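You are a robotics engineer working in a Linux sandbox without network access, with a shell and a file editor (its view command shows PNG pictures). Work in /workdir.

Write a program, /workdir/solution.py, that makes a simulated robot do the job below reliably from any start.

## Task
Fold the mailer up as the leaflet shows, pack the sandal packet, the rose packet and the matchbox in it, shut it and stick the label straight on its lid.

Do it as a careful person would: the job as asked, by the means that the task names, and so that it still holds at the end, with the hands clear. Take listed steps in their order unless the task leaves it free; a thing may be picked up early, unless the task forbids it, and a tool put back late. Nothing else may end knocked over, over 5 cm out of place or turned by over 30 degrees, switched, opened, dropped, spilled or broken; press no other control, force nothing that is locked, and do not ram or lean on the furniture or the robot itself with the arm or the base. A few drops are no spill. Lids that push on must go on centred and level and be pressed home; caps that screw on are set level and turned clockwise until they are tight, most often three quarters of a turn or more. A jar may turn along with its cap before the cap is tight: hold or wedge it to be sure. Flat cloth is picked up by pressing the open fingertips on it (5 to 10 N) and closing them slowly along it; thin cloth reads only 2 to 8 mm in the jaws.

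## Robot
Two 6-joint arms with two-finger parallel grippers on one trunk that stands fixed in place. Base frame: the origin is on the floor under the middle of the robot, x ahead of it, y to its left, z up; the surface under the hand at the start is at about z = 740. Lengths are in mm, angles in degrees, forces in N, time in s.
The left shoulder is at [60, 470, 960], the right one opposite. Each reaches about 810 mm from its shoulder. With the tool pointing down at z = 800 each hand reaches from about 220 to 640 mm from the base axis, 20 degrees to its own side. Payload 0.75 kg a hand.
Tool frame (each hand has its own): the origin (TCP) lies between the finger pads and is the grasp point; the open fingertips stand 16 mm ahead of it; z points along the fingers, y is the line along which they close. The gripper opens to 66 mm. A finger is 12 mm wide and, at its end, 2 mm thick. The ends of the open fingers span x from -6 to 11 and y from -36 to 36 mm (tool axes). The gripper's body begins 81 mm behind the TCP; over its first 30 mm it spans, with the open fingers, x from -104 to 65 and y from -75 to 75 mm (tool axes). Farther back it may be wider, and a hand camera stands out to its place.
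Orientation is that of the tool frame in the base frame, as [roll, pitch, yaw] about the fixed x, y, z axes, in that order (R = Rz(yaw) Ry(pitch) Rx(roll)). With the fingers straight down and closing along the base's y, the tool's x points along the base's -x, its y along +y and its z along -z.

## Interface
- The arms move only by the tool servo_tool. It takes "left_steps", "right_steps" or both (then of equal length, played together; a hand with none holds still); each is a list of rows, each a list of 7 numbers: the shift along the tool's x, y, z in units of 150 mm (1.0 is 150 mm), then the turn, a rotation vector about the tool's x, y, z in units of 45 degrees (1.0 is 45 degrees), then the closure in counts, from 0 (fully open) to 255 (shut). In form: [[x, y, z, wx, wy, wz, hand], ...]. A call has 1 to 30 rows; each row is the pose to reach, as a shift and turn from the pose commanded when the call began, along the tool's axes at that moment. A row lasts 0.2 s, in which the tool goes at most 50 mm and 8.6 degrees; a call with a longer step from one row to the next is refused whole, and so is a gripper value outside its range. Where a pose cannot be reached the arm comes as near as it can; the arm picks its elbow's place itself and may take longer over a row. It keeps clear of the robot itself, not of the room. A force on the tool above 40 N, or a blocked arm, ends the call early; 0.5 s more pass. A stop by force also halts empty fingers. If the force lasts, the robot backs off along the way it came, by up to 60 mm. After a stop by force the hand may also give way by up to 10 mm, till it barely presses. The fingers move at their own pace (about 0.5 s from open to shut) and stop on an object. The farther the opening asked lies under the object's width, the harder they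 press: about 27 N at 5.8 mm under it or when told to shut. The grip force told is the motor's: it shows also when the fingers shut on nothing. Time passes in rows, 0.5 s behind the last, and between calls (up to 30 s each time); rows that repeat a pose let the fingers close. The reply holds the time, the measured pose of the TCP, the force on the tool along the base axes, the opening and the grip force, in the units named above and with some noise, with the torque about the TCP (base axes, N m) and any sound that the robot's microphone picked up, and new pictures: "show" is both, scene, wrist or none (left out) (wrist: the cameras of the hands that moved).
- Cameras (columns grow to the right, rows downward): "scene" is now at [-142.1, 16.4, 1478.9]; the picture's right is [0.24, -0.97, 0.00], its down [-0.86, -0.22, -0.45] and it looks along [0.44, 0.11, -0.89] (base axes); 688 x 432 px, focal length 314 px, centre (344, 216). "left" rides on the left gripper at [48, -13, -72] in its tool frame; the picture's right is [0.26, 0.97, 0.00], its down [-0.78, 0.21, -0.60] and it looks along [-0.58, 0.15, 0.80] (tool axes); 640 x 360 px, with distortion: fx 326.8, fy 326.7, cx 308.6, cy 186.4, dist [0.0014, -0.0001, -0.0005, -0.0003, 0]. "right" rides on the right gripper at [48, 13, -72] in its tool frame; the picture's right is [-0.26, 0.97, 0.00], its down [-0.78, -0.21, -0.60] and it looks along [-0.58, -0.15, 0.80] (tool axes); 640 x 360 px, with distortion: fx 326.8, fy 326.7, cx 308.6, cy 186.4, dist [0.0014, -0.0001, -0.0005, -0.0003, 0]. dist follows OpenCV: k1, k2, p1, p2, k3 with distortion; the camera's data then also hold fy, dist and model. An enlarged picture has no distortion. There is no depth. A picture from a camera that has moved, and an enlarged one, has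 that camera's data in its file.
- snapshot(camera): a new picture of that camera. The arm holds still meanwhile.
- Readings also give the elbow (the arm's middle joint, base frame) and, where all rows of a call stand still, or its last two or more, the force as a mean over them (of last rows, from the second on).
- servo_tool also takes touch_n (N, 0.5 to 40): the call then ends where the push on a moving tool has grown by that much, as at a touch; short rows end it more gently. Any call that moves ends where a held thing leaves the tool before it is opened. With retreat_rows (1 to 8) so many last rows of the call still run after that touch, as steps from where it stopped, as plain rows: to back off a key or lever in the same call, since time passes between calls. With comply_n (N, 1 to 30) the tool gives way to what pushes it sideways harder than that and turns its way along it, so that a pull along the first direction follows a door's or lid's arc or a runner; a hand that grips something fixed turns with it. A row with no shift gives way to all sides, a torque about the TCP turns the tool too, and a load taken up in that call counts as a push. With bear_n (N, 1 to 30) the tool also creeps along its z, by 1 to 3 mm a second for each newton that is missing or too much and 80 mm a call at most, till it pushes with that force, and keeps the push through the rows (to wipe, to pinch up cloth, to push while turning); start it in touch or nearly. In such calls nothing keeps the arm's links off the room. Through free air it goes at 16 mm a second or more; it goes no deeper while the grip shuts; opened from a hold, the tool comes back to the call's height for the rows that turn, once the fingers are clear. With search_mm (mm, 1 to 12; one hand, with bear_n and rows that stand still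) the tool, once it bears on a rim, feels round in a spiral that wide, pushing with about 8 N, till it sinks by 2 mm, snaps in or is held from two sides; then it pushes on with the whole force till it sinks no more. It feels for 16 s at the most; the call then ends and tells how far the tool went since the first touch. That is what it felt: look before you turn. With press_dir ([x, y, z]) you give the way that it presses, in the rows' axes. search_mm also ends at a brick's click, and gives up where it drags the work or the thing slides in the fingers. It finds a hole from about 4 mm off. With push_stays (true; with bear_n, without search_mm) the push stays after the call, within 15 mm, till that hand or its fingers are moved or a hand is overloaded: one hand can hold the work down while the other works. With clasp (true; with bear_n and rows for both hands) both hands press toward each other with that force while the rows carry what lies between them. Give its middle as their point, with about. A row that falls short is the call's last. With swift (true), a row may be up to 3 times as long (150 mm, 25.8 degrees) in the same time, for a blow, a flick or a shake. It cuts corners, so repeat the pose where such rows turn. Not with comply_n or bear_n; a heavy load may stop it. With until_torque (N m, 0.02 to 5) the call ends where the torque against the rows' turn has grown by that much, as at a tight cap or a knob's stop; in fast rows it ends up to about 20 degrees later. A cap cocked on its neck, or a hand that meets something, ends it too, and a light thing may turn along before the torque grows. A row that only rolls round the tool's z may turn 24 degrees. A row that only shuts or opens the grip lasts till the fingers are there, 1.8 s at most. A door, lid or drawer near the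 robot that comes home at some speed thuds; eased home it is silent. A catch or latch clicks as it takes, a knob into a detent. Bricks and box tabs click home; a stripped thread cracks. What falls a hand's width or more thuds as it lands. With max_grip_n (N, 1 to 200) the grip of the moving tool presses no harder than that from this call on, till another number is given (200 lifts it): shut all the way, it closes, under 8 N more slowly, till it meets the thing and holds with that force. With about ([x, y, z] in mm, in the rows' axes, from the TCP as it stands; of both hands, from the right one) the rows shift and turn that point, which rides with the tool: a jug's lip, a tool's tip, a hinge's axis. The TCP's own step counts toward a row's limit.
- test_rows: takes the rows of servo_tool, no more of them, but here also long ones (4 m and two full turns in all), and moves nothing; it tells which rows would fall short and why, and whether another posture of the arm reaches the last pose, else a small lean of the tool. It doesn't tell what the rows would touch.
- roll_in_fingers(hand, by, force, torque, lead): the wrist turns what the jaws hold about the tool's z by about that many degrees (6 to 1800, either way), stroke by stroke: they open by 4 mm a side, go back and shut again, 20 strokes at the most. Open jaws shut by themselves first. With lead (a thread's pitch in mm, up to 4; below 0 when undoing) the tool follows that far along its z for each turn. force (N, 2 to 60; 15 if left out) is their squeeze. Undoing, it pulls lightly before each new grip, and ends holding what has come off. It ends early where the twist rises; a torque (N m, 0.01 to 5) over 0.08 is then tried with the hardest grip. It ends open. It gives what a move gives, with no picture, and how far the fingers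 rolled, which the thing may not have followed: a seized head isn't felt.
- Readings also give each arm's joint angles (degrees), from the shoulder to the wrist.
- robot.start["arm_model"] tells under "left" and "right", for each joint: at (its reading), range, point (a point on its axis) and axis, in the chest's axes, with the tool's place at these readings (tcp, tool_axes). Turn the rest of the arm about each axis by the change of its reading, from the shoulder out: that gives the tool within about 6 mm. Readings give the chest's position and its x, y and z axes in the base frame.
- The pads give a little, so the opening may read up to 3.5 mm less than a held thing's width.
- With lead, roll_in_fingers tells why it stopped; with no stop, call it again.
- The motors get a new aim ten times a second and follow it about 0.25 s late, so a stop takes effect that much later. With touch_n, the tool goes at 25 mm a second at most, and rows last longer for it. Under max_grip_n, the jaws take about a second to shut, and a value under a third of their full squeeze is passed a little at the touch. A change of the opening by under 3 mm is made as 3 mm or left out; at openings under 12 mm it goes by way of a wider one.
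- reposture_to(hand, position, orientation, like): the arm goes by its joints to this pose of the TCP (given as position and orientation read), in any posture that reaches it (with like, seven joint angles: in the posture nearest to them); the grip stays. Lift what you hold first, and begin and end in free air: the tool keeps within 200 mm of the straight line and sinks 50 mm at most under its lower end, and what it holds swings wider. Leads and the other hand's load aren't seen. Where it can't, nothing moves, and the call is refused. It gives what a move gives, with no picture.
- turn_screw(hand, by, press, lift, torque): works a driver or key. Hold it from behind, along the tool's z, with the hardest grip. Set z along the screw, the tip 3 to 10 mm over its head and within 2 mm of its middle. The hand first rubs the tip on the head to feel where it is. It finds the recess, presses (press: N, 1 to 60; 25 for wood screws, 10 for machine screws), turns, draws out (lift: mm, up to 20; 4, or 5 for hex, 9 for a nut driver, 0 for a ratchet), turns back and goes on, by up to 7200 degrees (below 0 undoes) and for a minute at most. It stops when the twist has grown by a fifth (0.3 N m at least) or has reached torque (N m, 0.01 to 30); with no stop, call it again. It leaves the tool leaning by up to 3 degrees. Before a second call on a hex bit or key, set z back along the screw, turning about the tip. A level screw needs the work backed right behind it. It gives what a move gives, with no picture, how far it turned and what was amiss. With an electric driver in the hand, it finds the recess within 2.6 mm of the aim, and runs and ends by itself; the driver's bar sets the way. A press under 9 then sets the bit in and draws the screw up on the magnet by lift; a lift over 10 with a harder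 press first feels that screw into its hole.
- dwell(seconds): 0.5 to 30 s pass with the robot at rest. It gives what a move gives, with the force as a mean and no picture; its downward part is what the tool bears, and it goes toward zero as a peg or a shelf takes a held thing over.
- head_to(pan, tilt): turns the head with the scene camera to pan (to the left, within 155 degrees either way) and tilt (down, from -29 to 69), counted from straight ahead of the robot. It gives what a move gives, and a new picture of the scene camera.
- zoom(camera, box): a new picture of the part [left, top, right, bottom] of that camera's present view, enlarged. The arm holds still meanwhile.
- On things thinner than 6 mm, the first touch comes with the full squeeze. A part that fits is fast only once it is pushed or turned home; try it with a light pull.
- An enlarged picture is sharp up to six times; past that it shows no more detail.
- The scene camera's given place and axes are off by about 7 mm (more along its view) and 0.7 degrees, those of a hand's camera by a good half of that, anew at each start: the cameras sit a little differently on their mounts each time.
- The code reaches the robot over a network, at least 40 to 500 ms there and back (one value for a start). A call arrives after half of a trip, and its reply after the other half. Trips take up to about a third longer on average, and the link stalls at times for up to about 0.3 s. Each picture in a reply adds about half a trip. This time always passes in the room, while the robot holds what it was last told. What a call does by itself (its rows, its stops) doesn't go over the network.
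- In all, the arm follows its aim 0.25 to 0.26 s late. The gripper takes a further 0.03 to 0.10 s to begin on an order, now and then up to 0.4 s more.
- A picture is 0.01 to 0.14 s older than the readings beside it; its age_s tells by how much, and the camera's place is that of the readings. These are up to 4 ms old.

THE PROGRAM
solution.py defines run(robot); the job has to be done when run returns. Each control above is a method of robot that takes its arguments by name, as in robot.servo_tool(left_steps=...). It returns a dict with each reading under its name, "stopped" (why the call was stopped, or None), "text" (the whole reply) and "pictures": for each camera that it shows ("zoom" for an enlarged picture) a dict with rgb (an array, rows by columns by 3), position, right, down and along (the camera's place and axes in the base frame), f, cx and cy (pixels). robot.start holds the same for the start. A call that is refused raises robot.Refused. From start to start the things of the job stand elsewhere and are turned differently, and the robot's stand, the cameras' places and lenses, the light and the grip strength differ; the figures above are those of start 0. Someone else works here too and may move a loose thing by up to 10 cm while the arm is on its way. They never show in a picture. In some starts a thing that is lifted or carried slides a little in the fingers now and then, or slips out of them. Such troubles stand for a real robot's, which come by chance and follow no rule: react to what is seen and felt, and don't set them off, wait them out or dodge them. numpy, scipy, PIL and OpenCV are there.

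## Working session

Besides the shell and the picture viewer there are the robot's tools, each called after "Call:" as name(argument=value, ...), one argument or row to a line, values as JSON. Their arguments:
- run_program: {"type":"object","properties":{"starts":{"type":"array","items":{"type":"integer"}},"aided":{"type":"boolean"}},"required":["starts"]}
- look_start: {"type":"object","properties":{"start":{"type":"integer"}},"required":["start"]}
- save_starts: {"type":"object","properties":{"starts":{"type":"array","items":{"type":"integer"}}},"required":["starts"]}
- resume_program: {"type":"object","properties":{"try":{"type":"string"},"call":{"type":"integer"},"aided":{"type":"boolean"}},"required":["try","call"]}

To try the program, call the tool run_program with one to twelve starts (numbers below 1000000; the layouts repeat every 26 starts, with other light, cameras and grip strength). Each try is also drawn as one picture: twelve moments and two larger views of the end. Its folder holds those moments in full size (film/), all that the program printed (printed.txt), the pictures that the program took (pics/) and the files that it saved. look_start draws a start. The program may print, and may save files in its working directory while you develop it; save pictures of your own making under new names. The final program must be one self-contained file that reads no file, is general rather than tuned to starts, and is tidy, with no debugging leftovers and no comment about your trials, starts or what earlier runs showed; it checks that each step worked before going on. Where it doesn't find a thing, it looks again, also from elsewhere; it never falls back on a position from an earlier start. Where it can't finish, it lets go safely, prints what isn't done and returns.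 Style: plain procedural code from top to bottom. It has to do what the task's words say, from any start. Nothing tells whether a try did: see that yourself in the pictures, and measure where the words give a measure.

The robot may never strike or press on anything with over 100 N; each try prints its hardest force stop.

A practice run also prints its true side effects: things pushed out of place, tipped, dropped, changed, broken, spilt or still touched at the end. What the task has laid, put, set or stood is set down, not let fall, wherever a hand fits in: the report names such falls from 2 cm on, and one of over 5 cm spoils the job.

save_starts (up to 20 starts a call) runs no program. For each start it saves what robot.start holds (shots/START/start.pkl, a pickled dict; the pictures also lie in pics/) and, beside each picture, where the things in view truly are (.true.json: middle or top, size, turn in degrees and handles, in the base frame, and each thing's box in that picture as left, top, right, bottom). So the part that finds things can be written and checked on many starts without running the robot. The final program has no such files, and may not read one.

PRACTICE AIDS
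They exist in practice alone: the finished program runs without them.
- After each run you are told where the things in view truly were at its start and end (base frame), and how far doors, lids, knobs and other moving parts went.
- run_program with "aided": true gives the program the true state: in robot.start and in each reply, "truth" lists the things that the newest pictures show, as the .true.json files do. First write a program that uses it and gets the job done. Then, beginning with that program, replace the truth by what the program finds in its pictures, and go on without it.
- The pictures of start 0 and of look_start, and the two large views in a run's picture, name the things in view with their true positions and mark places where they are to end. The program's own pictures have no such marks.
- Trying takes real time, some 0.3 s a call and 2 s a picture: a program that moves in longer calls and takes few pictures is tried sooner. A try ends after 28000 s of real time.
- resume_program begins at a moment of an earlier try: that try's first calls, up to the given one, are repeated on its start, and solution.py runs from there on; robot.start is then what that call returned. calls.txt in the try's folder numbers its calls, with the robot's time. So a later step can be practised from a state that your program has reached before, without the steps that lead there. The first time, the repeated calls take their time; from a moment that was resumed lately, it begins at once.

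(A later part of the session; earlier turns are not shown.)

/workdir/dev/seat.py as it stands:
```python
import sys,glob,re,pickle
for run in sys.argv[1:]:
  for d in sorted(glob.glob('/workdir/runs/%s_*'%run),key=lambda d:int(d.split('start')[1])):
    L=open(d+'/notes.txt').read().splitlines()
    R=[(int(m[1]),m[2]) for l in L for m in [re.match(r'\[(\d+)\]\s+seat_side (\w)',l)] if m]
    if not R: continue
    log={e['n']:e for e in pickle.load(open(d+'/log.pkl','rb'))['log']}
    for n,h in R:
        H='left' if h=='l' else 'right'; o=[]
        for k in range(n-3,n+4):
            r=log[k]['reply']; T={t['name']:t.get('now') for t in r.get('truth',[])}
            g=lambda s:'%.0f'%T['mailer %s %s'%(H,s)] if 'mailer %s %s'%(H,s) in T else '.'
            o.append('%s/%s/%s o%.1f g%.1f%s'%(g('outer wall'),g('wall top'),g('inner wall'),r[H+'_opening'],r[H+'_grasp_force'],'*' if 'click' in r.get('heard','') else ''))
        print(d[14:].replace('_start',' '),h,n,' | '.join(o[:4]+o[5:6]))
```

```bash
cd /workdir && cat dev/e31.py dev/build.py dev/harness.py dev/ed.py && cat dev/sum.py dev/tr.py dev/rolls.py
```

```text
def experiment():
    S.setdefault('stuck',None)
    stages=[survey_table, fold_walls, raise_sides, lock_sides, pack_goods, shut_mailer, label_mailer]
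    try:
        for k in range(S.get('next',0),len(stages)):
            S['next']=k; stages[k](); S['next']=k+1; checkpoint('after '+stages[k].__name__)
        print('DONE')
    finally:
        close('end',zs=(0,180))
import sys,glob,os
# build.py exp.py [run call]
src=''.join(open(f).read() for f in sorted(glob.glob('/workdir/src/*.py')))
res=None
if len(sys.argv)>2:
    res=f'/workdir/runs/{sys.argv[2]}/ck_{sys.argv[3]}.pkl'; assert os.path.exists(res),res
open('/workdir/solution.py','w').write(src+open('/workdir/dev/harness.py').read()+open('/workdir/dev/common.py').read()+f'\nRESUME={res!r}\n'+open(sys.argv[1]).read())
compile(open('/workdir/solution.py').read(),'s','exec')


# ================= dev harness
import pickle, os, copy, time, traceback
np.set_printoptions(precision=1, suppress=True, linewidth=200)
LOG = []
def note(*a):
    with open('notes.txt', 'a') as f:
        print('[%d]' % S.get('calls', 0), *[round(float(x), 2) if isinstance(x, (float, np.floating)) else x for x in a], file=f)
SHORT = {'front wall':'F','back wall':'B','left front ear':'eLF','right front ear':'eRF','left back ear':'eLB','right back ear':'eRB','left outer wall':'oL','right outer wall':'oR','left wall top':'tL','right wall top':'tR','left inner wall':'iL','right inner wall':'iR','lid':'lid','tuck flap':'tuck','left lid wing':'wL','right lid wing':'wR'}
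def truth(r=None):
    r = r or S.get('last') or S['reply']
    return {t['name']: t for t in r.get('truth', [])}
def angles(r=None):
    T = truth(r); m = T.get('mailer')
    return (('%s y%d t%d ' % ([int(x) for x in m['centre']], m['yaw'], m['tilt'])) if m else '') + ' '.join('%s=%d' % (v, round(T['mailer ' + k]['now'])) for k, v in SHORT.items() if 'mailer ' + k in T)
class Spy:
    def __init__(s, robot): s.r = robot; s.start = robot.start; s.Refused = robot.Refused
    def __getattr__(s, name):
        f = getattr(s.r, name)
        def g(**k):
            try: r = f(**k)
            finally: S['calls'] = S.get('calls', 0) + 1
            S['last'] = r
            LOG.append(dict(n=S['calls'], name=name, args=k, stage=S.get('stage'), reply={a: b for a, b in r.items() if a != 'pictures'}, command=copy.deepcopy(S.get('command')), aim=copy.deepcopy(S.get('aim')), **{a: copy.deepcopy(S.get(a)) for a in ('push','grip','heading','box')}))
            if name == 'servo_tool':
                why = r['stopped'] or next((v for a, v in r.items() if 'out of reach' in a), None)
                if why and 'touch' not in why[:90]: note('  !!', why[:200])
                for a in r:
                    if 'sound' in a or 'heard' in a: note('  sound', a, r[a])
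            return r
        return g
def checkpoint(name):
    S['stage'] = name
    note('== checkpoint', name, angles())
    pickle.dump({k: v for k, v in S.items() if k not in ('robot', 'last')}, open('ck_%d.pkl' % S['calls'], 'wb'))
def state(hand, pt=None):
    p, R = pose_of(hand); a, _ = aim_of(hand)
    tip = p + R @ (TIP if pt is None else pt); b = S['box']
    return '%s tip %s lag %s F %s o%.1f' % (hand[0], rz(b[2]).T @ (tip - place(b, (0, 0, 0))), rz(b[2]).T @ (a - p), rz(b[2]).T @ vec(*S['reply'][hand + '_wrist_force']), S['reply'][hand + '_opening'])
def shot(tag='', wide=1.0):
    c = zoom_on(place(S['box'], [(x * wide, y * wide, z) for x in (-150, 150) for y in (-100, 130) for z in (0, 110)]))
    note('shot', tag, angles())
    return c
def run(robot):
    spy = Spy(robot)
    try:
        if RESUME:
            S.update(pickle.load(open(RESUME, 'rb'))); S['robot'] = spy; S['reply'] = robot.start if 'left_position' in robot.start else S['reply']
        else:
            begin(spy); S['calls'] = 0
        experiment()
    except Failed as e:
        note('FAILED', e); print('FAILED', e)
    except Exception:
        note(traceback.format_exc()); print(traceback.format_exc()[-600:])
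    finally:
        pickle.dump(dict(log=LOG, S={k: v for k, v in S.items() if k not in ('robot', 'last')}), open('log.pkl', 'wb'))
def sub(f,a,b,n=1):
    f='/workdir/src/'+f; s=open(f).read(); assert s.count(a)>=1,(f,a); assert n==0 or s.count(a)==n,(f,a,s.count(a)); open(f,'w').write(s.replace(a,b))
def redef(f,name,new):
    import re
    f='/workdir/src/'+f; s=open(f).read(); m=re.search(r'^def %s\(.*?(?=^\S|\Z)'%name,s.replace('def %s('%name,'def %s('%name),re.S|re.M) if 0 else None
    i=s.index('\ndef %s('%name)+1; m=re.search(r'\n\n\n(?=\S)',s[i:]); j=i+m.start()+1 if m else len(s)
    open(f,'w').write(s[:i]+new.strip('\n')+'\n'+s[j:] if new.strip() else s[:i-2]+s[j:] if m else s[:i-2])
# sum.py RUN [regex] : compact summary of each start's notes
import sys,glob,re
pat=sys.argv[2] if len(sys.argv)>2 else None
for d in sorted(glob.glob('/workdir/runs/%s_*'%sys.argv[1]),key=lambda d:int(d.split('start')[1])):
    try: L=open(d+'/notes.txt').read().splitlines()
    except Exception: print(d,'no notes'); continue
    name=d.split('_')[-1]
    if pat:
        for l in L:
            if re.search(pat,l): print(name[5:],re.sub(r' +',' ',l)[:170])
        continue
    cks=[l for l in L if 'checkpoint' in l]
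    last=re.search(r'(\[\d+\]) == checkpoint ([a-z_ ]+)',cks[-1]).groups() if cks else ''
    stops=[re.sub(r'.*?(\[\d+\]).*?!! (.{0,50}).*',r'\1\2',l) for l in L if '!!' in l and 'left the tool' not in l]
    print(name,*last,'| pries',sum('] pry ' in l for l in L),'clicks',sum('click' in l and 'sound' in l for l in L),'lost',sum(' lost ' in l for l in L),
          'sounds',[re.sub(r'.*?(\[\d+\]).*heard (.*)',r'\1\2',l) for l in L if 'sound' in l and 'click' not in l],*[l for l in L if 'FAILED' in l or 'Error' in l],*stops[:4])
# tr.py RUN_START first last [keys] : true angles call by call
import pickle,sys
AB={'front wall':'F','back wall':'B','lid':'lid','tuck flap':'tuck'}
def short(n): n=n[7:]; return AB.get(n,''.join(w[0] for w in n.split()))
def table(run,a,b,keys=None):
    for e in pickle.load(open(f'/workdir/runs/{run}/log.pkl','rb'))['log']:
        if a<=e['n']<=b:
            T={short(t['name']):round(t['now']) for t in e['reply'].get('truth',[]) if 'now' in t}
            yield e,{k:v for k,v in T.items() if not keys or k in keys}
if __name__=='__main__':
    last=None
    for e,T in table(sys.argv[1],int(sys.argv[2]),int(sys.argv[3]),sys.argv[4].split(',') if len(sys.argv)>4 else None):
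        s=' '.join('%s%d'%kv for kv in sorted(T.items()))
        if s!=last and s: print(e['n'],s,end=' | ')
        last=s
    print()
# rolls.py RUN : true angles through each roll
import sys,glob,re,pickle
sys.path.insert(0,'/workdir/dev'); from tr import table
for d in sorted(glob.glob('/workdir/runs/%s_*'%sys.argv[1]),key=lambda d:int(d.split('start')[1])):
    L=open(d+'/notes.txt').read().splitlines(); run=d.split('/')[-1]; seen=set()
    R=[(int(m[1]),m[2]) for l in L for m in [re.match(r'\[(\d+)\]\s+roll_side (\w)',l)] if m]
    for n,h in R:
        if h in seen: continue
        seen.add(h); o=[]; cur={}
        for e,T in table(run,n-30,n+6):
            cur.update(T); now=T
            if e['n']>=n-1:
                s='/'.join(str(T.get(k,'.')) for k in (h+'ow',h+'wt',h+'iw'))
                if not o or o[-1]!=s: o.append(s)
            if e['n']==n: w='F%s B%s e%s,%s'%(cur.get('F'),cur.get('B'),cur.get(h+'fe'),cur.get(h+'be'))
        st=[l.split()[3][:4] for l in L if 'stood' in l] if h=='r' else ''
        print(run[9:],h,n,w,*st,'|',*o,'CLICK' if any('click' in l and n<int(l[1:l.index(']')])<n+16 for l in L if 'sound' in l) else '')
```

```bash
cd /workdir && python3 dev/rolls.py 073; python3 dev/rolls.py 072; python3 dev/seat.py 073 | cut -c1-220 | head -20; cat dev/common.py; cat dev/dry.py dev/d1.py
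```

```text
1 r 224 F86 B85 e90,88 85.5 | 52/1/16 90/20/38 86/78/43 90/76/104 90/77/102 90/79/102 90/84/97 CLICK
1 l 252 F88 B87 e90,88 | 42/1/16 90/19/37 87/64/57 90/74/106 90/72/104 90/71/109 
2 r 258 F82 B77 e105,88 82.3 83.4 88.4 83.3 83.9 85.8 | 51/1/16 93/15/36 90/23/95 90/47/126 90/49/126 90/50/125 
3 r 249 F86 B86 e90,90 85.9 | 51/1/16 90/21/37 86/80/39 90/74/106 90/77/102 90/80/101 90/87/93 CLICK
3 l 277 F87 B87 e90,84 | 42/1/13 90/25/32 87/86/32 90/79/101 90/80/99 90/82/98 90/88/92 CLICK
5 r 249 F87 B86 e90,87 85.8 85.4 | 53/1/13 90/24/32 87/87/32 89/92/73 90/80/90 89/81/91 89/80/92 
7 r 262 F87 B85 e90,88 84.6 | 51/1/16 90/19/37 87/77/42 90/80/100 90/81/100 90/81/98 90/82/98 
7 l 292 F88 B87 e90,83 | ./1/16 90/18/37 90/31/92 91/50/128 90/50/127 90/54/125 90/55/124 
9 r 247 F87 B85 e90,86 84.7 87.8 | 52/1/15 90/21/36 84/74/47 90/74/104 90/74/103 89/74/103 90/73/107 90/81/99 
9 l 313 F86 B83 e90,88 | 41/1/10 91/26/28 88/83/39 90/78/102 90/78/101 90/79/100 90/80/100 90/84/96 CLICK
11 r 259 F84 B77 e100,88 78.4 83.2 88.7 83.2 86.5 | 50/1/16 91/18/37 90/57/64 90/54/119 90/54/123 90/51/125 90/52/125 90/51/124 
12 r 242 F86 B84 e90,88 84.2 88.1 | 52/1/15 90/20/37 89/78/39 90/74/107 90/77/102 90/78/102 90/85/96 
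12 l 308 F88 B88 e90,86 | 42/1/15 90/22/36 86/73/43 90/80/99 90/81/98 90/83/98 90/89/92 CLICK
15 r 251 F87 B85 e90,88 85.3 | 51/1/16 90/20/37 88/80/40 90/79/101 90/80/99 90/81/99 90/88/92 CLICK
15 l 272 F88 B88 e90,84 | 41/1/14 90/21/32 84/75/48 90/82/98 90/83/98 89/83/96 90/84/96 CLICK
16 r 261 F86 B85 e90,88 83.4 84.4 | 52/1/15 91/24/35 87/81/36 90/80/99 90/81/98 90/82/98 90/88/92 CLICK
16 l 282 F87 B86 e90,76 | 27/1/15 90/16/39 90/27/94 91/47/129 90/47/128 90/48/128 90/55/125 90/55/124 
3 r 247 F87 B86 e90,90 85.9 | 50/1/9 90/32/24 88/90/29 90/80/99 90/81/98 90/83/97 90/88/92 CLICK
3 l 268 F87 B88 e90,86 | 42/1/9 90/30/24 86/90/29 90/79/101 90/80/101 90/89/92 CLICK
9 r 258 F87 B85 e90,86 85.4 | 51/1/9 90/32/23 86/86/31 90/78/102 90/78/101 90/79/100 90/81/100 90/88/92 CLICK
9 l 279 F88 B87 e90,86 | 41/1/12 90/26/30 84/81/40 90/79/102 90/79/100 90/80/100 90/80/99 90/82/99 CLICK
12 r 229 F86 B85 e90,87 84.5 | 52/1/9 90/33/23 87/87/28 89/77/97 89/75/100 90/79/100 90/80/100 90/88/92 CLICK
12 l 257 F88 B87 e90,86 | 40/1/9 90/31/25 85/88/28 90/74/104 90/76/105 90/86/95 CLICK
14 r 232 F87 B86 e90,86 86.1 | 49/1/8 90/33/23 87/91/30 90/75/102 89/74/103 90/74/106 90/88/93 CLICK
14 l 253 F87 B87 e90,82 | 37/1/8 90/30/22 86/90/30 90/79/101 90/80/99 89/81/98 90/82/98 90/89/91 CLICK
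073 1 r 230 90/77/102 o7.8 g0.1 | 90/77/102 o7.5 g0.3 | 90/79/102 o6.0 g5.2 | 90/84/97 o6.3 g2.9 | 89/83/96 o22.2 g0.0
073 1 l 257 90/74/106 o9.3 g0.6 | 90/72/104 o9.3 g0.1 | 90/71/109 o6.0 g5.1 | 90/71/109 o6.0 g4.5 | 89/64/101 o22.2 g0.1
073 2 r 265 90/49/126 o8.5 g2.9 | 90/49/126 o8.5 g2.7 | 90/50/125 o8.5 g2.2 | 90/55/124 o6.2 g2.8 | 90/46/120 o22.3 g0.0
073 3 r 255 90/77/102 o8.1 g0.0 | 90/77/102 o8.4 g0.9 | 90/80/101 o6.2 g3.7 | 90/87/93 o6.2 g3.5 | 89/86/93 o22.3 g0.1
073 3 l 283 90/80/99 o7.8 g0.5 | 90/80/99 o8.1 g0.9 | 90/82/98 o6.2 g3.8 | 90/88/92 o6.2 g3.5* | 89/87/92 o22.3 g0.1
073 5 r 254 89/92/73 o13.6 g17.7 | 90/80/90 o11.0 g12.1 | 89/81/91 o11.2 g3.0 | 89/80/92 o12.5 g3.0 | 88/78/84 o22.7 g0.6
073 7 r 269 90/81/100 o9.0 g0.6 | 90/81/98 o8.7 g0.1 | 90/82/98 o6.1 g4.6 | 90/87/93 o6.4 g2.5 | 89/86/93 o22.3 g0.1
073 7 l 297 91/50/128 o9.9 g1.0 | 90/50/127 o9.6 g0.8 | 90/54/125 o6.1 g4.8 | 90/55/124 o6.1 g4.1 | 90/47/121 o22.0 g0.4
073 9 r 253 90/74/103 o9.4 g0.2 | 89/74/103 o9.4 g0.1 | 90/73/107 o6.2 g3.6 | 90/81/99 o6.2 g3.6 | 89/81/98 o22.2 g0.1
073 9 r 290 89/86/93 o35.8 g0.0 | 89/86/93 o35.8 g0.1 | 90/86/95 o6.2 g4.1 | 90/87/93 o6.2 g4.3 | 89/86/93 o22.2 g0.1
073 9 l 319 90/78/101 o8.6 g0.3 | 90/79/100 o8.6 g0.5 | 90/80/100 o6.2 g4.1* | 90/84/96 o6.2 g4.8 | 89/84/95 o22.2 g0.1
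073 11 r 267 90/52/125 o8.0 g2.2 | 90/51/124 o8.0 g2.3 | 90/51/124 o8.4 g3.2 | 90/55/124 o6.3 g2.6 | 90/45/116 o22.4 g0.4
073 12 r 248 90/77/102 o8.0 g0.1 | 90/77/102 o8.8 g1.3 | 90/78/102 o6.3 g3.0 | 90/85/96 o6.3 g3.2 | 89/84/95 o22.0 g0.1
073 12 r 285 89/84/96 o36.0 g0.0 | 89/84/96 o36.0 g0.0 | 90/84/97 o6.3 g3.5 | 90/86/95 o6.3 g2.9 | 89/85/94 o22.0 g0.1
073 12 l 314 90/81/98 o9.1 g0.7 | 90/81/98 o9.1 g0.6 | 90/83/98 o5.9 g8.0 | 90/89/92 o5.9 g7.4* | 89/88/91 o22.0 g0.0
073 15 r 257 90/80/99 o9.0 g0.5 | 90/80/99 o9.0 g1.4 | 90/81/99 o6.1 g4.6 | 90/88/92 o6.4 g1.3* | 89/88/92 o22.3 g0.0
073 15 l 279 90/83/98 o9.0 g0.7 | 89/83/96 o8.7 g0.0 | 90/84/96 o6.1 g5.1 | 90/89/92 o6.4 g2.8* | 89/88/91 o22.3 g0.0
073 16 r 267 90/81/98 o8.2 g0.2 | 90/81/98 o8.2 g0.5 | 90/82/98 o6.2 g5.0 | 90/88/92 o6.2 g2.6* | 89/87/92 o21.5 g0.1
073 16 l 288 90/47/128 o8.8 g0.8 | 90/48/128 o8.8 g1.2 | 90/55/125 o6.0 g4.2 | 90/55/124 o6.0 g3.0 | 89/45/118 o22.2 g0.1
LONG={'front':'front wall','back':'back wall','tuck':'tuck flap','lid':'lid',**{h+' '+a:h+' '+b for h in HANDS for a,b in (('front ear','front ear'),('back ear','back ear'),('outer','outer wall'),('top','wall top'),('inner','inner wall'),('wing','lid wing'))}}
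def ang(name):
    t=truth().get('mailer '+LONG[name]); return t['now'] if t else np.nan
def close(tag,xs=(-190,190),ys=(-110,150),zs=(0,120)):
    c=zoom_on([at(x,y,z) for x in xs for y in ys for z in zs]); note(tag,angles()); return c
def true_box():
    T=truth(); m=T['mailer']; x0=vec(m['centre'][0],m['centre'][1],m['yaw']); P=[(vec(0,0,0),vec(*m['centre']))]; A=[]
    for n,loc,ax in (('front wall',(0,-50.9,0),(-1,0,0)),('back wall',(0,50.9,0),(1,0,0)),('left outer wall',(-85.7,0,0),(0,1,0)),('right outer wall',(85.7,0,0),(0,-1,0))):
        t=T.get('mailer '+n)
        if t: P.append((vec(*loc),vec(*t['pivot']))); A.append((vec(*ax),vec(*t['axis'])))
    return least_squares(lambda x:np.concatenate([(place(x,a)-b)[:2] for a,b in P]+[(rz(x[2])@a-b)[:2]*100 for a,b in A]+[[x[2]-x0[2]]]),x0).x
def follow_truth():
    if 'mailer' not in truth(): note('no truth'); return
    S.setdefault('bias',S['box']-true_box()); S['box']=true_box()+S['bias']
    S.setdefault('angles',{}).update({n:ang(n) for n in LONG if ang(n)==ang(n)})
def mf(p): return rz(S['box'][2]).T@(p-at(0,0,0))
def true_good(n):
    t=truth().get(n); 
    if not t: return None
    return vec(t['centre'][0],t['centre'][1],t['yaw'])+vec(*S['bias'][:2],0)
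def goods_in_box():
    T=truth(); return {n[:4]:(mf(vec(*T[n]['centre']))+rz(S['box'][2]).T@vec(*S['bias'][:2],0)).round().tolist()+[round(wrap(T[n]['yaw']-S['box'][2],180)),T[n]['tilt']] for n in GOODS if n in T}
def label_shot(r=75):
    p=tip_of('left')+vec(30,0,-20); c=zoom_on([p+vec(x,y,0) for x in (-r,r) for y in (-r,r)]); t=truth().get('label'); note('label',t and (t['centre'],t['yaw'],t['tilt'],t['size'])); return c
def angles_now(): return angles()
def abbr(n): return ''.join(w[0] for w in n.split()) if ' ' in n else n
def seen_against_truth(doubts):
    T=truth(); o='%s '%S['box']
    if 'mailer' in T:
        S.setdefault('bias',S['box']-true_box()); e=S['box']-true_box()-S['bias']; e[2]=wrap(e[2])
        if abs(e).max()>1: o+='ERR%s '%e
        if T['mailer']['tilt']: o+='TILT%d '%T['mailer']['tilt']
    return o+' '.join('%s=%d%s'%(abbr(n),round(S['angles'][n]),'' if abs(ang(n)-S['angles'][n])<2 else '?' if ang(n)!=ang(n) else '(%d)'%ang(n)) for n in doubts if doubts[n]>2 or abs(ang(n)-S['angles'][n])>3)
def thing_against_truth(n,pose):
    t=truth().get(n)
    if pose is None or not t: return pose
    e=pose-vec(*t['centre'][:2],t['yaw']); e[2]=wrap(e[2],180); return '%s err %s'%(pose,e)
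DEBUG=False
def peek(hand):
    note(' ',inspect.stack()[1].function,state(hand))
    if DEBUG: close('   ',zs=(0,180))
import inspect
# dry.py : run the built solution.py against a perfect fake robot; report joint limits and clearances
import sys,pickle,builtins,inspect,collections
src=open('/workdir/solution.py').read(); exec(src)
def load_ck(f):
    S.clear(); S.update(clicks=0,locked=[],packed=[],stuck=None); S.update(pickle.load(open(f,'rb'))); S.pop("bias",None); S.setdefault("trim",{h:np.zeros(6) for h in HANDS})
seen=set(); SWEPT=[]; ROWS=collections.Counter()
def where(): return '<'.join(f.function for f in inspect.stack(0)[2:] if f.function not in('<module>','move','play','<lambda>','until','experiment','warn'))
def warn(key,*a):
    k=(key,where())
    if k not in seen: seen.add(k); print(' ',k[1],key,*a)
def play(rows,show='none',**o):
    rows=paced({h:led(h,p) for h,p in rows.items()}); n=max(len(r) for r in rows.values()); worst={}; ROWS['rows']+=n; ROWS['calls']+=(n+29)//30
    def bad(key,v,*a):
        if key not in worst or v<worst[key][0]: worst[key]=(round(float(v),1),*a)
    fixed=cKDTree(np.vstack([S['clutter'],[(0,0,-999)]])); transit='swing' in where()
    for k in range(n):
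        for h,path in rows.items():
            r=path[min(k,len(path)-1)]; q=r['command']
            for name,v in r.items(): S[name][h]=v
            m=np.minimum(q-JOINT_LOW,JOINT_HIGH-q); m[2]=q[2]-20; m[4]=q[4]-6
            if m.min()<2: bad(h+' joint%d'%m.argmin(),m.min(),q.round(0))
        sp={h:balls_now(h) for h in HANDS}
        d=(np.linalg.norm(sp['left'][0][:,None]-sp['right'][0],axis=2)-sp['left'][1][:,None]-sp['right'][1]).min()
        if d<6: bad('hands',d)
        for h in rows:
            c,r=sp[h]; big=(r>12)&(r!=24)
            if (c[big,2]-r[big]).min()<TABLE+8: bad(h+' table',(c[big,2]-r[big]).min()-TABLE)
            d=(np.hypot(np.maximum(c[:,0]-190,0),np.maximum(c[:,2]-830,0))-r).min()
            if d<3: bad(h+' plate',d)
            d=(fixed.query(c)[0]-r).min()
            if d<3: bad(h+' clutter',d)
            if not transit: SWEPT.append(np.c_[(c-at(0,0,0))@rz(S['box'][2]),r])
    for k,v in worst.items(): warn(k,*v)
    if 'roll_side' in where(): S['clicks']+=1
    fake()
def fake():
    r={'stopped':None}
    for h in HANDS:
        p,R=forward(h,S['aim'][h]); r.update({h+'_position':p,h+'_orientation':Rotation.from_matrix(R).as_euler('xyz',degrees=True),h+'_opening':37 if S['carrying'] else 66*(1-S['grip'][h]/255),h+'_grasp_force':9,h+'_wrist_force':[0,0,0]})
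    S['reply']=r
for f in 'label_shot zoom_on close checkpoint follow_truth wait calibrate shot peek hand_view state'.split(): globals()[f]=lambda *a,**k:None
def note(*a):
    if 'tight' in str(a[0]): warn(a[0],*a[1:])
def look(doubts=None):
    park(*HANDS); S['angles'].update({n:a for n,(a,_) in (doubts or {}).items()})
def find_on_table(name,near=None): return S['label'] if name=='label' else S['goods'][name]
def find_thing(cam,name,base,near=None,least=0): S['share']=1; return near
def is_packed(name): return np.linalg.norm((S['goods'][name]-S['box'])[:2])<60
def scene_view(*a): return None
def lid_is_shut(): return True
def fit_mailer(cam,pose,angles,doubts): return pose,angles,1
def angles(r=None): return ''
def ang(n): return np.nan
DRY=True
if __name__=='__main__':
    load_ck(RESUME)
    if len(sys.argv)>1: S['box']=vec(*map(float,sys.argv[1:4]))
    fake(); experiment(); print('dry run done',dict(ROWS))
__name__='x'; exec(open('/workdir/dev/dry.py').read())
import time
set_out=lambda:None
for pose in eval(sys.argv[1]):
    load_ck('/workdir/runs/066_start1/ck_34.pkl'); S['clutter']=np.zeros((0,3)); S['goods']={}; S['box']=vec(*pose); seen.clear(); SWEPT.clear(); ROWS.clear(); fake(); t=time.time()
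    print(pose)
    fold_walls(); raise_sides(); lock_sides(); shut_mailer(); print(dict(ROWS),round(time.time()-t))
pickle.dump(np.vstack(SWEPT),open('/tmp/swept.pkl','wb'))
```

```bash
cd /workdir && python3 dev/sum.py 073 "lower_lid|lid step"; python3 dev/sum.py 072 "lower_lid|lid step"; for s in 3 12 15; do n=$(grep -m1 lower_lid runs/073_start$s/notes.txt | sed 's/\[\([0-9]*\)\].*/\1/'); python3 dev/tr.py 073_start$s $((n-2)) $((n+8)) lid,tuck,B; done; cat dev/mk.py dev/hp.py
```

```text
3 [383] lower_lid l tip [-15.4 -24.5 66.1] lag [ 0.5 -2.1 -2.9] F [-10.4 -3.5 3.8] o26.0
3 [384] lower_lid l tip [-16.1 -40.9 70.4] lag [ 1.2 -4.4 -1.7] F [-13. -4.5 0.8] o52.1
3 [385] lower_lid l tip [-15.7 -46.3 57.6] lag [ 0.7 -2.7 -1. ] F [-15.4 -7.9 2.7] o52.1
3 [386] lower_lid l tip [-16.2 -46.8 50.8] lag [ 1.2 -2.4 1.9] F [-9.7 -5.3 10.6] o51.8
3 [392] lid step 0.01 [365, -6, 741] y-87 t0 
12 [424] lower_lid l tip [-15.1 -24.8 67.4] lag [ 0.1 -1.3 -3.4] F [-11.2 -4.3 4.9] o24.8
12 [425] lower_lid l tip [-15.6 -42.3 70.2] lag [ 0.6 -2.2 -0.8] F [-12.1 -5.2 2.1] o52.1
12 [426] lower_lid l tip [-15.8 -47.3 57.6] lag [ 0.8 -1.1 -0.2] F [-15.5 -8.8 2.2] o51.8
12 [427] lower_lid l tip [-16.6 -48.1 50.3] lag [ 1.6 -0.5 3.2] F [1.1 0.6 9.4] o51.8
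12 [433] lid step 0.02 [361, -1, 741] y-91 t0 
15 [391] lower_lid l tip [-15.7 -24.1 68.3] lag [ 0.8 -2.1 -4.4] F [-9.5 -3.4 4.8] o24.9
15 [392] lower_lid l tip [-15.5 -42.8 71.7] lag [ 0.6 -2. -2.5] F [-11.1 -4.8 1.5] o52.8
15 [393] lower_lid l tip [-14. -47.6 59.1] lag [-0.9 -0.9 -1.8] F [-13. -7.2 3.2] o52.8
15 [394] lower_lid l tip [-14.3 -48.1 54.8] lag [-0.7 -0.6 -1.4] F [-4.8 -2.7 11.2] o52.5
15 [400] lid step 0.49 [361, -10, 741] y-89 t0 wR=93
9 [408] lower_lid l tip [-15. -23.7 66. ] lag [ 0.1 -2.7 -2.6] F [-10.2 -3.1 4.4] o25.0
9 [409] lower_lid l tip [-15.4 -40.9 70.6] lag [ 0.4 -4.2 -1.8] F [-12.4 -3.9 1.6] o52.5
9 [410] lower_lid l tip [-15.1 -46.2 57.7] lag [ 0.2 -2.7 -0.9] F [-14.9 -7.3 2.2] o52.3
12 [386] lower_lid l tip [-14.5 -24.9 66.8] lag [-0.4 -1.6 -3.5] F [-12.9 -3.8 4.4] o25.2
12 [387] lower_lid l tip [-16. -41.6 70.9] lag [ 1.2 -3.6 -2.1] F [-14.2 -6.2 2. ] o52.8
12 [388] lower_lid l tip [-13. -43.1 70.5] lag [ -1.6 -5.7 -13.8] F [-16.8 -7.4 15.6] o51.4
14 [373] lower_lid l tip [-15.1 -23.5 66. ] lag [ 0.2 -3. -2.6] F [-10.9 -3.6 4.1] o25.0
14 [374] lower_lid l tip [-16.8 -41.2 70. ] lag [ 1.7 -3.9 -1.2] F [-13.7 -6. 1.6] o52.7
14 [375] lower_lid l tip [-16.5 -47.3 57.5] lag [ 1.5 -1.6 -0.7] F [-15.4 -9.1 2.2] o52.5
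381 B90 lid0 tuck131 | 382 B90 lid0 tuck132 | 383 B92 lid66 tuck134 | 384 lid66 tuck103 | 385 B92 lid84 tuck95 | 386 B92 lid91 tuck89 | 388 B91 lid91 tuck88 | 389 lid91 tuck88 | 
422 B90 lid-1 tuck125 | 423 B90 lid-1 tuck127 | 424 B92 lid66 tuck132 | 425 lid67 tuck103 | 426 lid84 tuck95 | 427 lid91 tuck89 | 
389 B89 lid-2 tuck129 | 390 B89 lid-1 tuck131 | 391 B92 lid64 tuck134 | 392 lid65 tuck79 | 393 B92 lid83 tuck73 | 394 B92 lid87 tuck59 | 395 B92 lid87 tuck50 | 396 B92 lid83 tuck63 | 397 lid54 tuck63 | 
import sys,pickle
# mk.py run call : make a checkpoint from the log (state after that call)
run,n=sys.argv[1],int(sys.argv[2])
d=pickle.load(open(f'/workdir/runs/{run}/log.pkl','rb')); S=d['S']; L={e['n']:e for e in d['log']}
S['calls']=n
if n+1 in L:
    for k in ('command','aim','push','grip','heading','box'):
        if k in L[n+1]: S[k]=L[n+1][k]
pickle.dump(S,open(f'/workdir/runs/{run}/ck_{n}.pkl','wb'))
# hp.py RUN_START first last hand keys : fingertip, force and angles call by call
exec(open('/workdir/dev/load.py').read())
sys.path.insert(0,'/workdir/dev'); from tr import short
log=loadlog(sys.argv[1]); h=sys.argv[4]; keys=sys.argv[5].split(',') if len(sys.argv)>5 else []
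for e in log:
    r=e['reply']
    if int(sys.argv[2])<=e['n']<=int(sys.argv[3]) and h+'_position' in r:
        S['reply']=r; S['box']=e['box']; S['last']=r; p,R=pose_of(h); M=rz(S['box'][2]).T; T=truth(r)
        A={short(t['name']):round(t['now']) for t in T.values() if 'now' in t}
        print(e['n'],''.join(k[0] for k in e['args'] if 'steps' in k) or e['name'],mf(p+R@TIP).round(1),'z',(M@R[:,2]).round(2),'F',(M@vec(*r[h+'_wrist_force'])).round(1),'o%.1f g%.1f'%(r[h+'_opening'],r[h+'_grasp_force']),
              (true_box()+S['bias']-S['box']).round(1) if 'mailer' in T else '',*['%s%d'%(k,A[k]) for k in keys if k in A])
```

```bash
cd /workdir && cat src/45_room.py src/60_label.py
```

```text
# ---------------------------------------------------------------- setting out the work

# Balls (x, y, z, radius) that the hands sweep on either side of the blank while they fold it.
HAND_ROOM = [(223, -81, 84, 14), (258, -38, 88, 22), (237, -32, 60, 20), (223, -29, 40, 14), (206, -25, 14, 9),
             (223, 40, 83, 14), (150, -80, 30, 18), (150, 82, 30, 18), (150, 30, 30, 18), (163, 184, 63, 22)]


def work_room(pose, things):
    """How far the things keep from the blank at that pose and from the hands that fold it."""
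    balls = np.array([(s * x, y, z, r) for s in (1, -1) for x, y, z, r in HAND_ROOM] + [(x, y, 0, 0) for x, y, _ in FLAT])
    return (things.query(place(pose, balls[:, :3]), distance_upper_bound=80)[0] - balls[:, 3]).min()


def choose_work_pose():
    """A pose for the mailer in which both arms reach all of it, clear of the clutter. Set aside, its lid has to point
    back towards the middle."""
    things, best = cKDTree(S["clutter"]), vec(352, -12, -90)
    poses = [vec(x, y, yaw) for x in (349, 352, 358) for y in range(-44, 37, 4) for yaw in (-93, -90, -87)
             if abs(yaw + 90 + y / 7.5) < 6 - (x - 352) / 5]
    return max(poses, key=lambda pose: min(15, work_room(pose, things)) - np.linalg.norm((pose - best) * (2, 1, 4)) / 20)


def poses_along(route):
    return np.vstack([np.linspace(a, b, 2 + int(np.linalg.norm((b - a) * (1, 1, 4)) / 12)) for a, b in zip(route, route[1:])])


def plan_route():
    """Poses through which the flat blank can slide to its work pose without touching the clutter or the robot."""
    start, goal = S["box"], S["work"]
    things = cKDTree(np.vstack([S["clutter"], [(170, y, TABLE) for y in range(-300, 300, 8)]]))
    turns = sorted((goal[:2] + (x, y) for x in range(-30, 46, 15) for y in range(-75, 46, 15)), key=lambda p: np.linalg.norm(p - goal[:2]))
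    routes = [[start, goal]] + [[start, vec(*p, start[2]), vec(*p, goal[2]), goal] for p in turns]

    def spare(route):
        gaps = np.array([things.query(place(pose, RIM_POINTS), distance_upper_bound=30)[0].min() for pose in poses_along(route)])
        steps = np.arange(len(gaps))
        return min(0, (gaps - np.minimum(14, np.minimum(gaps[0] + steps, gaps[-1] + steps[::-1]) - 4)).min())

    return routes[0] if spare(routes[0]) == 0 else max(routes, key=spare)


def gap(things, name, pose):
    return min(30, things.query(block_points(pose, GOODS[name]), distance_upper_bound=30)[0].min())


def free_of_work(name, pose, margin):
    """Whether a good at that pose is out of the way of the blank's route and of the hands that fold it."""
    return bool(S["locked"]) or (gap(S["swept"], name, pose) > margin
                                 and work_room(S["work"], cKDTree(block_points(pose, GOODS[name]))) > margin)


def free_spots(name):
    """Poses on the table where a good is out of the way and can be picked up again, the roomy ones first."""
    things, corner = obstacles(name), vec(440, -240) if S["locked"] else vec(600, -290)
    poses = [vec(x, y, yaw) for x in range(280, 626, 15) for y in range(-380, -90, 15) for yaw in (0, -30, -60, -90, 30)]
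    poses.sort(key=lambda pose: np.linalg.norm(pose[:2] - corner) + abs(pose[2] + 60) / 4)
    for margin, holds in ((20, PACKING_HOLDS), (13, PACKING_HOLDS), (12, PACKING_HOLDS if S["locked"] else ALL_HOLDS[:30])):
        for pose in poses:
            if (gap(things, name, pose) > margin and free_of_work(name, pose, margin)
                    and all(any(can_hold(name, pose + off, hold, things) for hold in holds) for off in ((4, 6, -3), (4, -6, 3)))):
                yield pose


def pressing_axes(hand, points):
    """Axes for a closed hand that presses at all these points, leaning towards its shoulder as its reach needs; or None."""
    inward = unit((shoulder(hand) - points[0]) * (1, 1, 0))
    for lean in np.r_[np.arange(0.45, 0.95, 0.05), 0.4, 0.3, 0.2]:
        R = tool_axes(-UP - inward * lean, np.cross(inward, UP) if lean > 0.42 else vec(0, 1, 0))
        if all(reachable(hand, *tip_at(p + UP * z, R)) for p in points for z in (0, 60)):
            return R
    return None


def slide(tracks, force):
    """Press with closed fingertips and take them along tracks of points, one track for each hand."""
    axes = {hand: pressing_axes(hand, track) for hand, track in tracks.items()}
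    if any(R is None for R in axes.values()):
        raise Failed("a thing lies out of reach")
    stops = {hand: [tip_at(p + UP * corner_drop(axes[hand]), axes[hand]) for p in track] for hand, track in tracks.items()}
    for hand in tracks:
        swing(hand, shifted(stops[hand][0], UP * 55), 0, max_grip_n=200)
    play({hand: rows_through(hand, [shifted(stops[hand][0], UP * 8)], rest=2) for hand in tracks})
    play({hand: rows_through(hand, [stops[hand][0], (*stops[hand][0], -UP * force)], 4, rest=1) for hand in tracks})
    play({hand: [(joints_for(hand, *b), SHUT, (unit(b[0] - a[0] + 1e-6) * 0.4 - UP) * force) for a, b in zip(path, path[1:])]
          for hand, path in stops.items()})
    play({hand: [(S["aim"][hand], SHUT, S["push"][hand])] * 2 + rows_through(hand, [path[-1], shifted(path[-1], UP * 8)], 4)
          for hand, path in stops.items()})
    play({hand: rows_through(hand, [shifted(path[-1], UP * 55)]) for hand, path in stops.items()})


def draw_out(name):
    """Slide a good that cannot be picked up where it lies to where it can. Tells whether there was a way."""
    pose, things, mailer = S["goods"][name], obstacles(name, mailer=False), cKDTree(mailer_points())
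    everything, top = obstacles(name), (0, 0, GOODS[name][2])
    for length, bearing in itertools.product((30, 50, 75, 100, 130), range(-240, -59, 15)):
        poses = np.linspace(pose, pose + vec(cos(bearing), sin(bearing), 0) * length, 3 + length // 8)
        track = [place(p, top) for p in poses]
        if (all(gap(tree, name, p) >= min(8, gap(tree, name, pose) - 2) for tree in (things, mailer) for p in poses)
                and all(any(can_hold(name, p, hold, everything) for hold in ALL_HOLDS[::3]) for p in poses[-2:])
                and pressing_axes("right", track) is not None):
            note("draw out", name, pose, poses[-1])
            slide({"right": track}, 4)
            S["goods"][name] = poses[-1]
            return True
    return False


def put_aside(name):
    """Move a good to a free spot, or at least to where it can be picked up. Tells whether there was a way."""
    things = obstacles(name)
    holds = list(itertools.islice(holds_for(name, S["goods"][name], ALL_HOLDS), 10))
    moves = ((spot + (0, 0, half), hold) for spot in free_spots(name) for hold in holds for half in (0, 180)
             if can_hold(name, spot + (0, 0, half), hold, things))
    spot, hold = next(moves, (None, None)) if holds else (None, None)
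    note("aside", name, S["goods"][name], hold, spot)
    if hold is None and not draw_out(name):
        return False
    if hold is not None and np.linalg.norm((spot - S["goods"][name])[:2]) < 20 and name not in goods_in_the_way() and not S["locked"]:
        return False
    if hold is not None and pick(name, hold):
        swing("right", good_grasp(spot, hold, 32))
        if still_holds(name):
            set_down(name, spot, hold, 0, 10)
    find_goods([name])
    return True


def goods_in_the_way():
    return [name for name, pose in S["goods"].items() if not free_of_work(name, pose, 8)]


def clear_the_way():
    """Move one good that is in the way; if none of them can be moved yet, one of the others."""
    names = sorted(S["goods"], key=lambda name: (name not in goods_in_the_way(), S["goods"][name][0] < 480, S["goods"][name][1]))
    if not any(put_aside(name) for name in names):
        raise Failed("the goods that lie in the way cannot be moved")


def slide_mailer(goal, middle, force):
    """Slide the mailer to a pose with both hands, which press on either side of a point. In a turn, it trails them a little."""
    start = S["box"]
    poses = np.linspace(start, goal + (0, 0, np.clip(goal[2] - start[2], -3.5, 3.5)),
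                        4 + int(np.linalg.norm((goal - start) * (1, 1, 1.5)) / 8))
    across = rz((start[2] + goal[2]) / 2).T @ vec(0, 70, 0)
    slide({hand: [place(pose, middle + across * SIDE[hand]) for pose in poses] for hand in HANDS}, force)
    S["box"] = goal
    look()
    note("slid", start, goal, S["box"] - goal)


def slide_blank(goal):
    half = (S["box"] + goal) / 2
    slide_mailer(goal, np.clip(rz(half[2]).T @ (vec(345, 0, 0) - half * (1, 1, 0)), (-60, -20, CARD), (60, 30, CARD)), 9)


def off_work_pose():
    return np.linalg.norm((S["box"] - S["work"]) * (1, 1, 3))


def set_out():
    """Clear the goods off the blank and out of its way, and slide it to where both hands can work on it."""
    S["work"] = choose_work_pose()
    for _ in range(5):
        route = plan_route()
        note("route", *route, work_room(S["work"], cKDTree(S["clutter"])))
        S["swept"] = cKDTree(np.vstack([place(pose, FLAT) for pose in poses_along(route)]))
        until(lambda: not goods_in_the_way(), clear_the_way, "the goods could not be cleared away", 8)
        if off_work_pose() < 12:
            return
        for a, b in zip(route, route[1:]):
            parts = 1 + int(abs(b[2] - a[2]) / 40)
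            for pose in np.linspace(a, b, parts + 1)[1:]:
                if np.linalg.norm((pose - S["box"]) * (1, 1, 3)) > 8:
                    slide_blank(pose)
        find_goods(GOODS)
    raise Failed("the blank could not be brought to the work pose")


# ---------------------------------------------------------------- the label

LABEL_SPOT = (20, 1.5, 0)


def slide_shut_box():
    """Slide the shut mailer away from the robot, to make room for the hand that brings the label."""
    slide_mailer(vec(418, np.clip(S["box"][1], -15, 15), -90), vec(0, 0, LID_TOP), 7)


def label_grasp(pose, hold, height, back=0.0):
    """TCP pose that holds the label's free end by its faces. hold is (half turns, pitch, turn about the upright)."""
    flip, pitch, yaw = hold
    R = rz(pose[2] + yaw) @ tool_axes(vec(0, cos(pitch), -sin(pitch)), UP) @ rz(180 * flip)
    return tip_at(place(pose, (0, -30 - back, height)), R)


def label_spot():
    return vec(*at(*LABEL_SPOT)[:2], S["box"][2])


def choose_label_hold():
    """The flattest and straightest hold with which the left hand gets at the label and can lay it on the lid."""
    def fits(pose, hold, places):
        poses = [label_grasp(pose, hold, *where) for where in places]
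        return all(reachable("left", *p) and room_for("left", joints_for("left", *p), 20, nothing) > 3 for p in poses)

    nothing = cKDTree([(0, 0, 0)])
    holds = itertools.product((1, 0), range(35, 66, 5), range(-30, 31, 5))
    for flip, pitch, yaw in sorted(holds, key=lambda hold: hold[1] + 1.5 * abs(hold[2])):
        if (fits(S["label"], (flip, pitch, yaw), ((FEEDER_TOP, 0), (FEEDER_TOP, 22), (FEEDER_TOP + 40, 30), (160, 10)))
                and fits(label_spot(), (flip, 35, yaw), ((LID_TOP + 6, 0), (LID_TOP + 6, 28), (LID_TOP + 86, -17)))):
            return flip, pitch, yaw
    raise Failed("the label lies out of reach")


def take_label(hold):
    """Pinch the end of the label that juts out of the feeder and peel it off. Tells whether it still lay there."""
    pose = S["label"]
    swing("left", label_grasp(pose, hold, FEEDER_TOP + 40, 30), 30, rest=2, max_grip_n=200, show="wrist")
    seen = find_thing(hand_view("left"), "label", FEEDER_TOP, pose, 0.4)
    note("  hover label", hold, S["share"], None if seen is None else seen - pose)
    if seen is None or np.linalg.norm((seen - pose)[:2]) > 10:
        return False
    move("left", [label_grasp(pose, hold, FEEDER_TOP, 22), label_grasp(pose, hold, FEEDER_TOP)], step=8, rest=2)
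    move("left", [label_grasp(pose, hold, FEEDER_TOP)], opening=0, rest=4)
    peek("left")
    move("left", [label_grasp(pose, hold, height, back) for height, back in ((85, 2), (100, 2), (120, 5), (160, 10))], step=4, rest=2)
    S["carrying"] = "label"
    return True


def lay_label(hold):
    """Set the label's far end on the lid and lower the rest; pin it with the other hand while the fingers slide off it."""
    def pose(slope, lift=0.0):
        return label_grasp(label_spot(), hold, LID_TOP + 70 * sin(slope) + lift, 70 * (cos(slope) - 1))

    swing("left", pose(41, 40))
    move("left", [pose(41, 8)], step=8, rest=2)
    label_shot()
    S["carrying"] = None
    move("left", [pose(slope) for slope in (41, 20, 5)], step=3, rest=2)
    peek("left")
    presser = leaning((0.75, 0.15, 1), (0, 1, 0), (1, 0, 0))
    press("right", LABEL_SPOT[0], 14, presser, 24, 9, LID_TOP)
    R = pose(5)[1]
    ajar = shifted(pose(5), R[:, 1] * np.sign(R[2, 1]) * 4)
    move("left", [ajar], opening=10, rest=3)
    move("left", [shifted(ajar, way(0, -28, 0))], step=3, rest=1)
    move("left", [shifted(ajar, way(0, -28, 60))])
    park("left")
    let_go("right")


def rub_label():
    """Press the label on all over."""
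    R = leaning((0.5, 0, 1), (0, 1, 0), (1, 0, 0))
    spots = [tip_at(at(LABEL_SPOT[0] + x, LABEL_SPOT[1] + y, LID_TOP + corner_drop(R)), R) for x in (0, -20, 20) for y in (-16, 16)]
    swing("right", shifted(spots[0], UP * 40), 32)
    for spot in spots:
        move("right", [shifted(spot, UP * 8), spot, (*spot, -UP * 8), (*spot, -UP * 8), spot, shifted(spot, UP * 8)], step=6)
    let_go("right")


def stick_label():
    park(*HANDS)
    S["label"] = find_on_table("label", S["label"])
    flip, pitch, yaw = choose_label_hold()
    if take_label((flip, pitch, yaw)):
        lay_label((flip, 35, yaw))
        rub_label()
        look()
        cam = scene_view(block_corners(label_spot(), (100, 120, 0), LID_TOP))
        S["stuck"] = find_thing(cam, "label", LID_TOP, label_spot())
        note("stuck", S["share"], None if S["stuck"] is None else rz(-S["box"][2]) @ (S["stuck"] - label_spot()), truth().get("label"))
```

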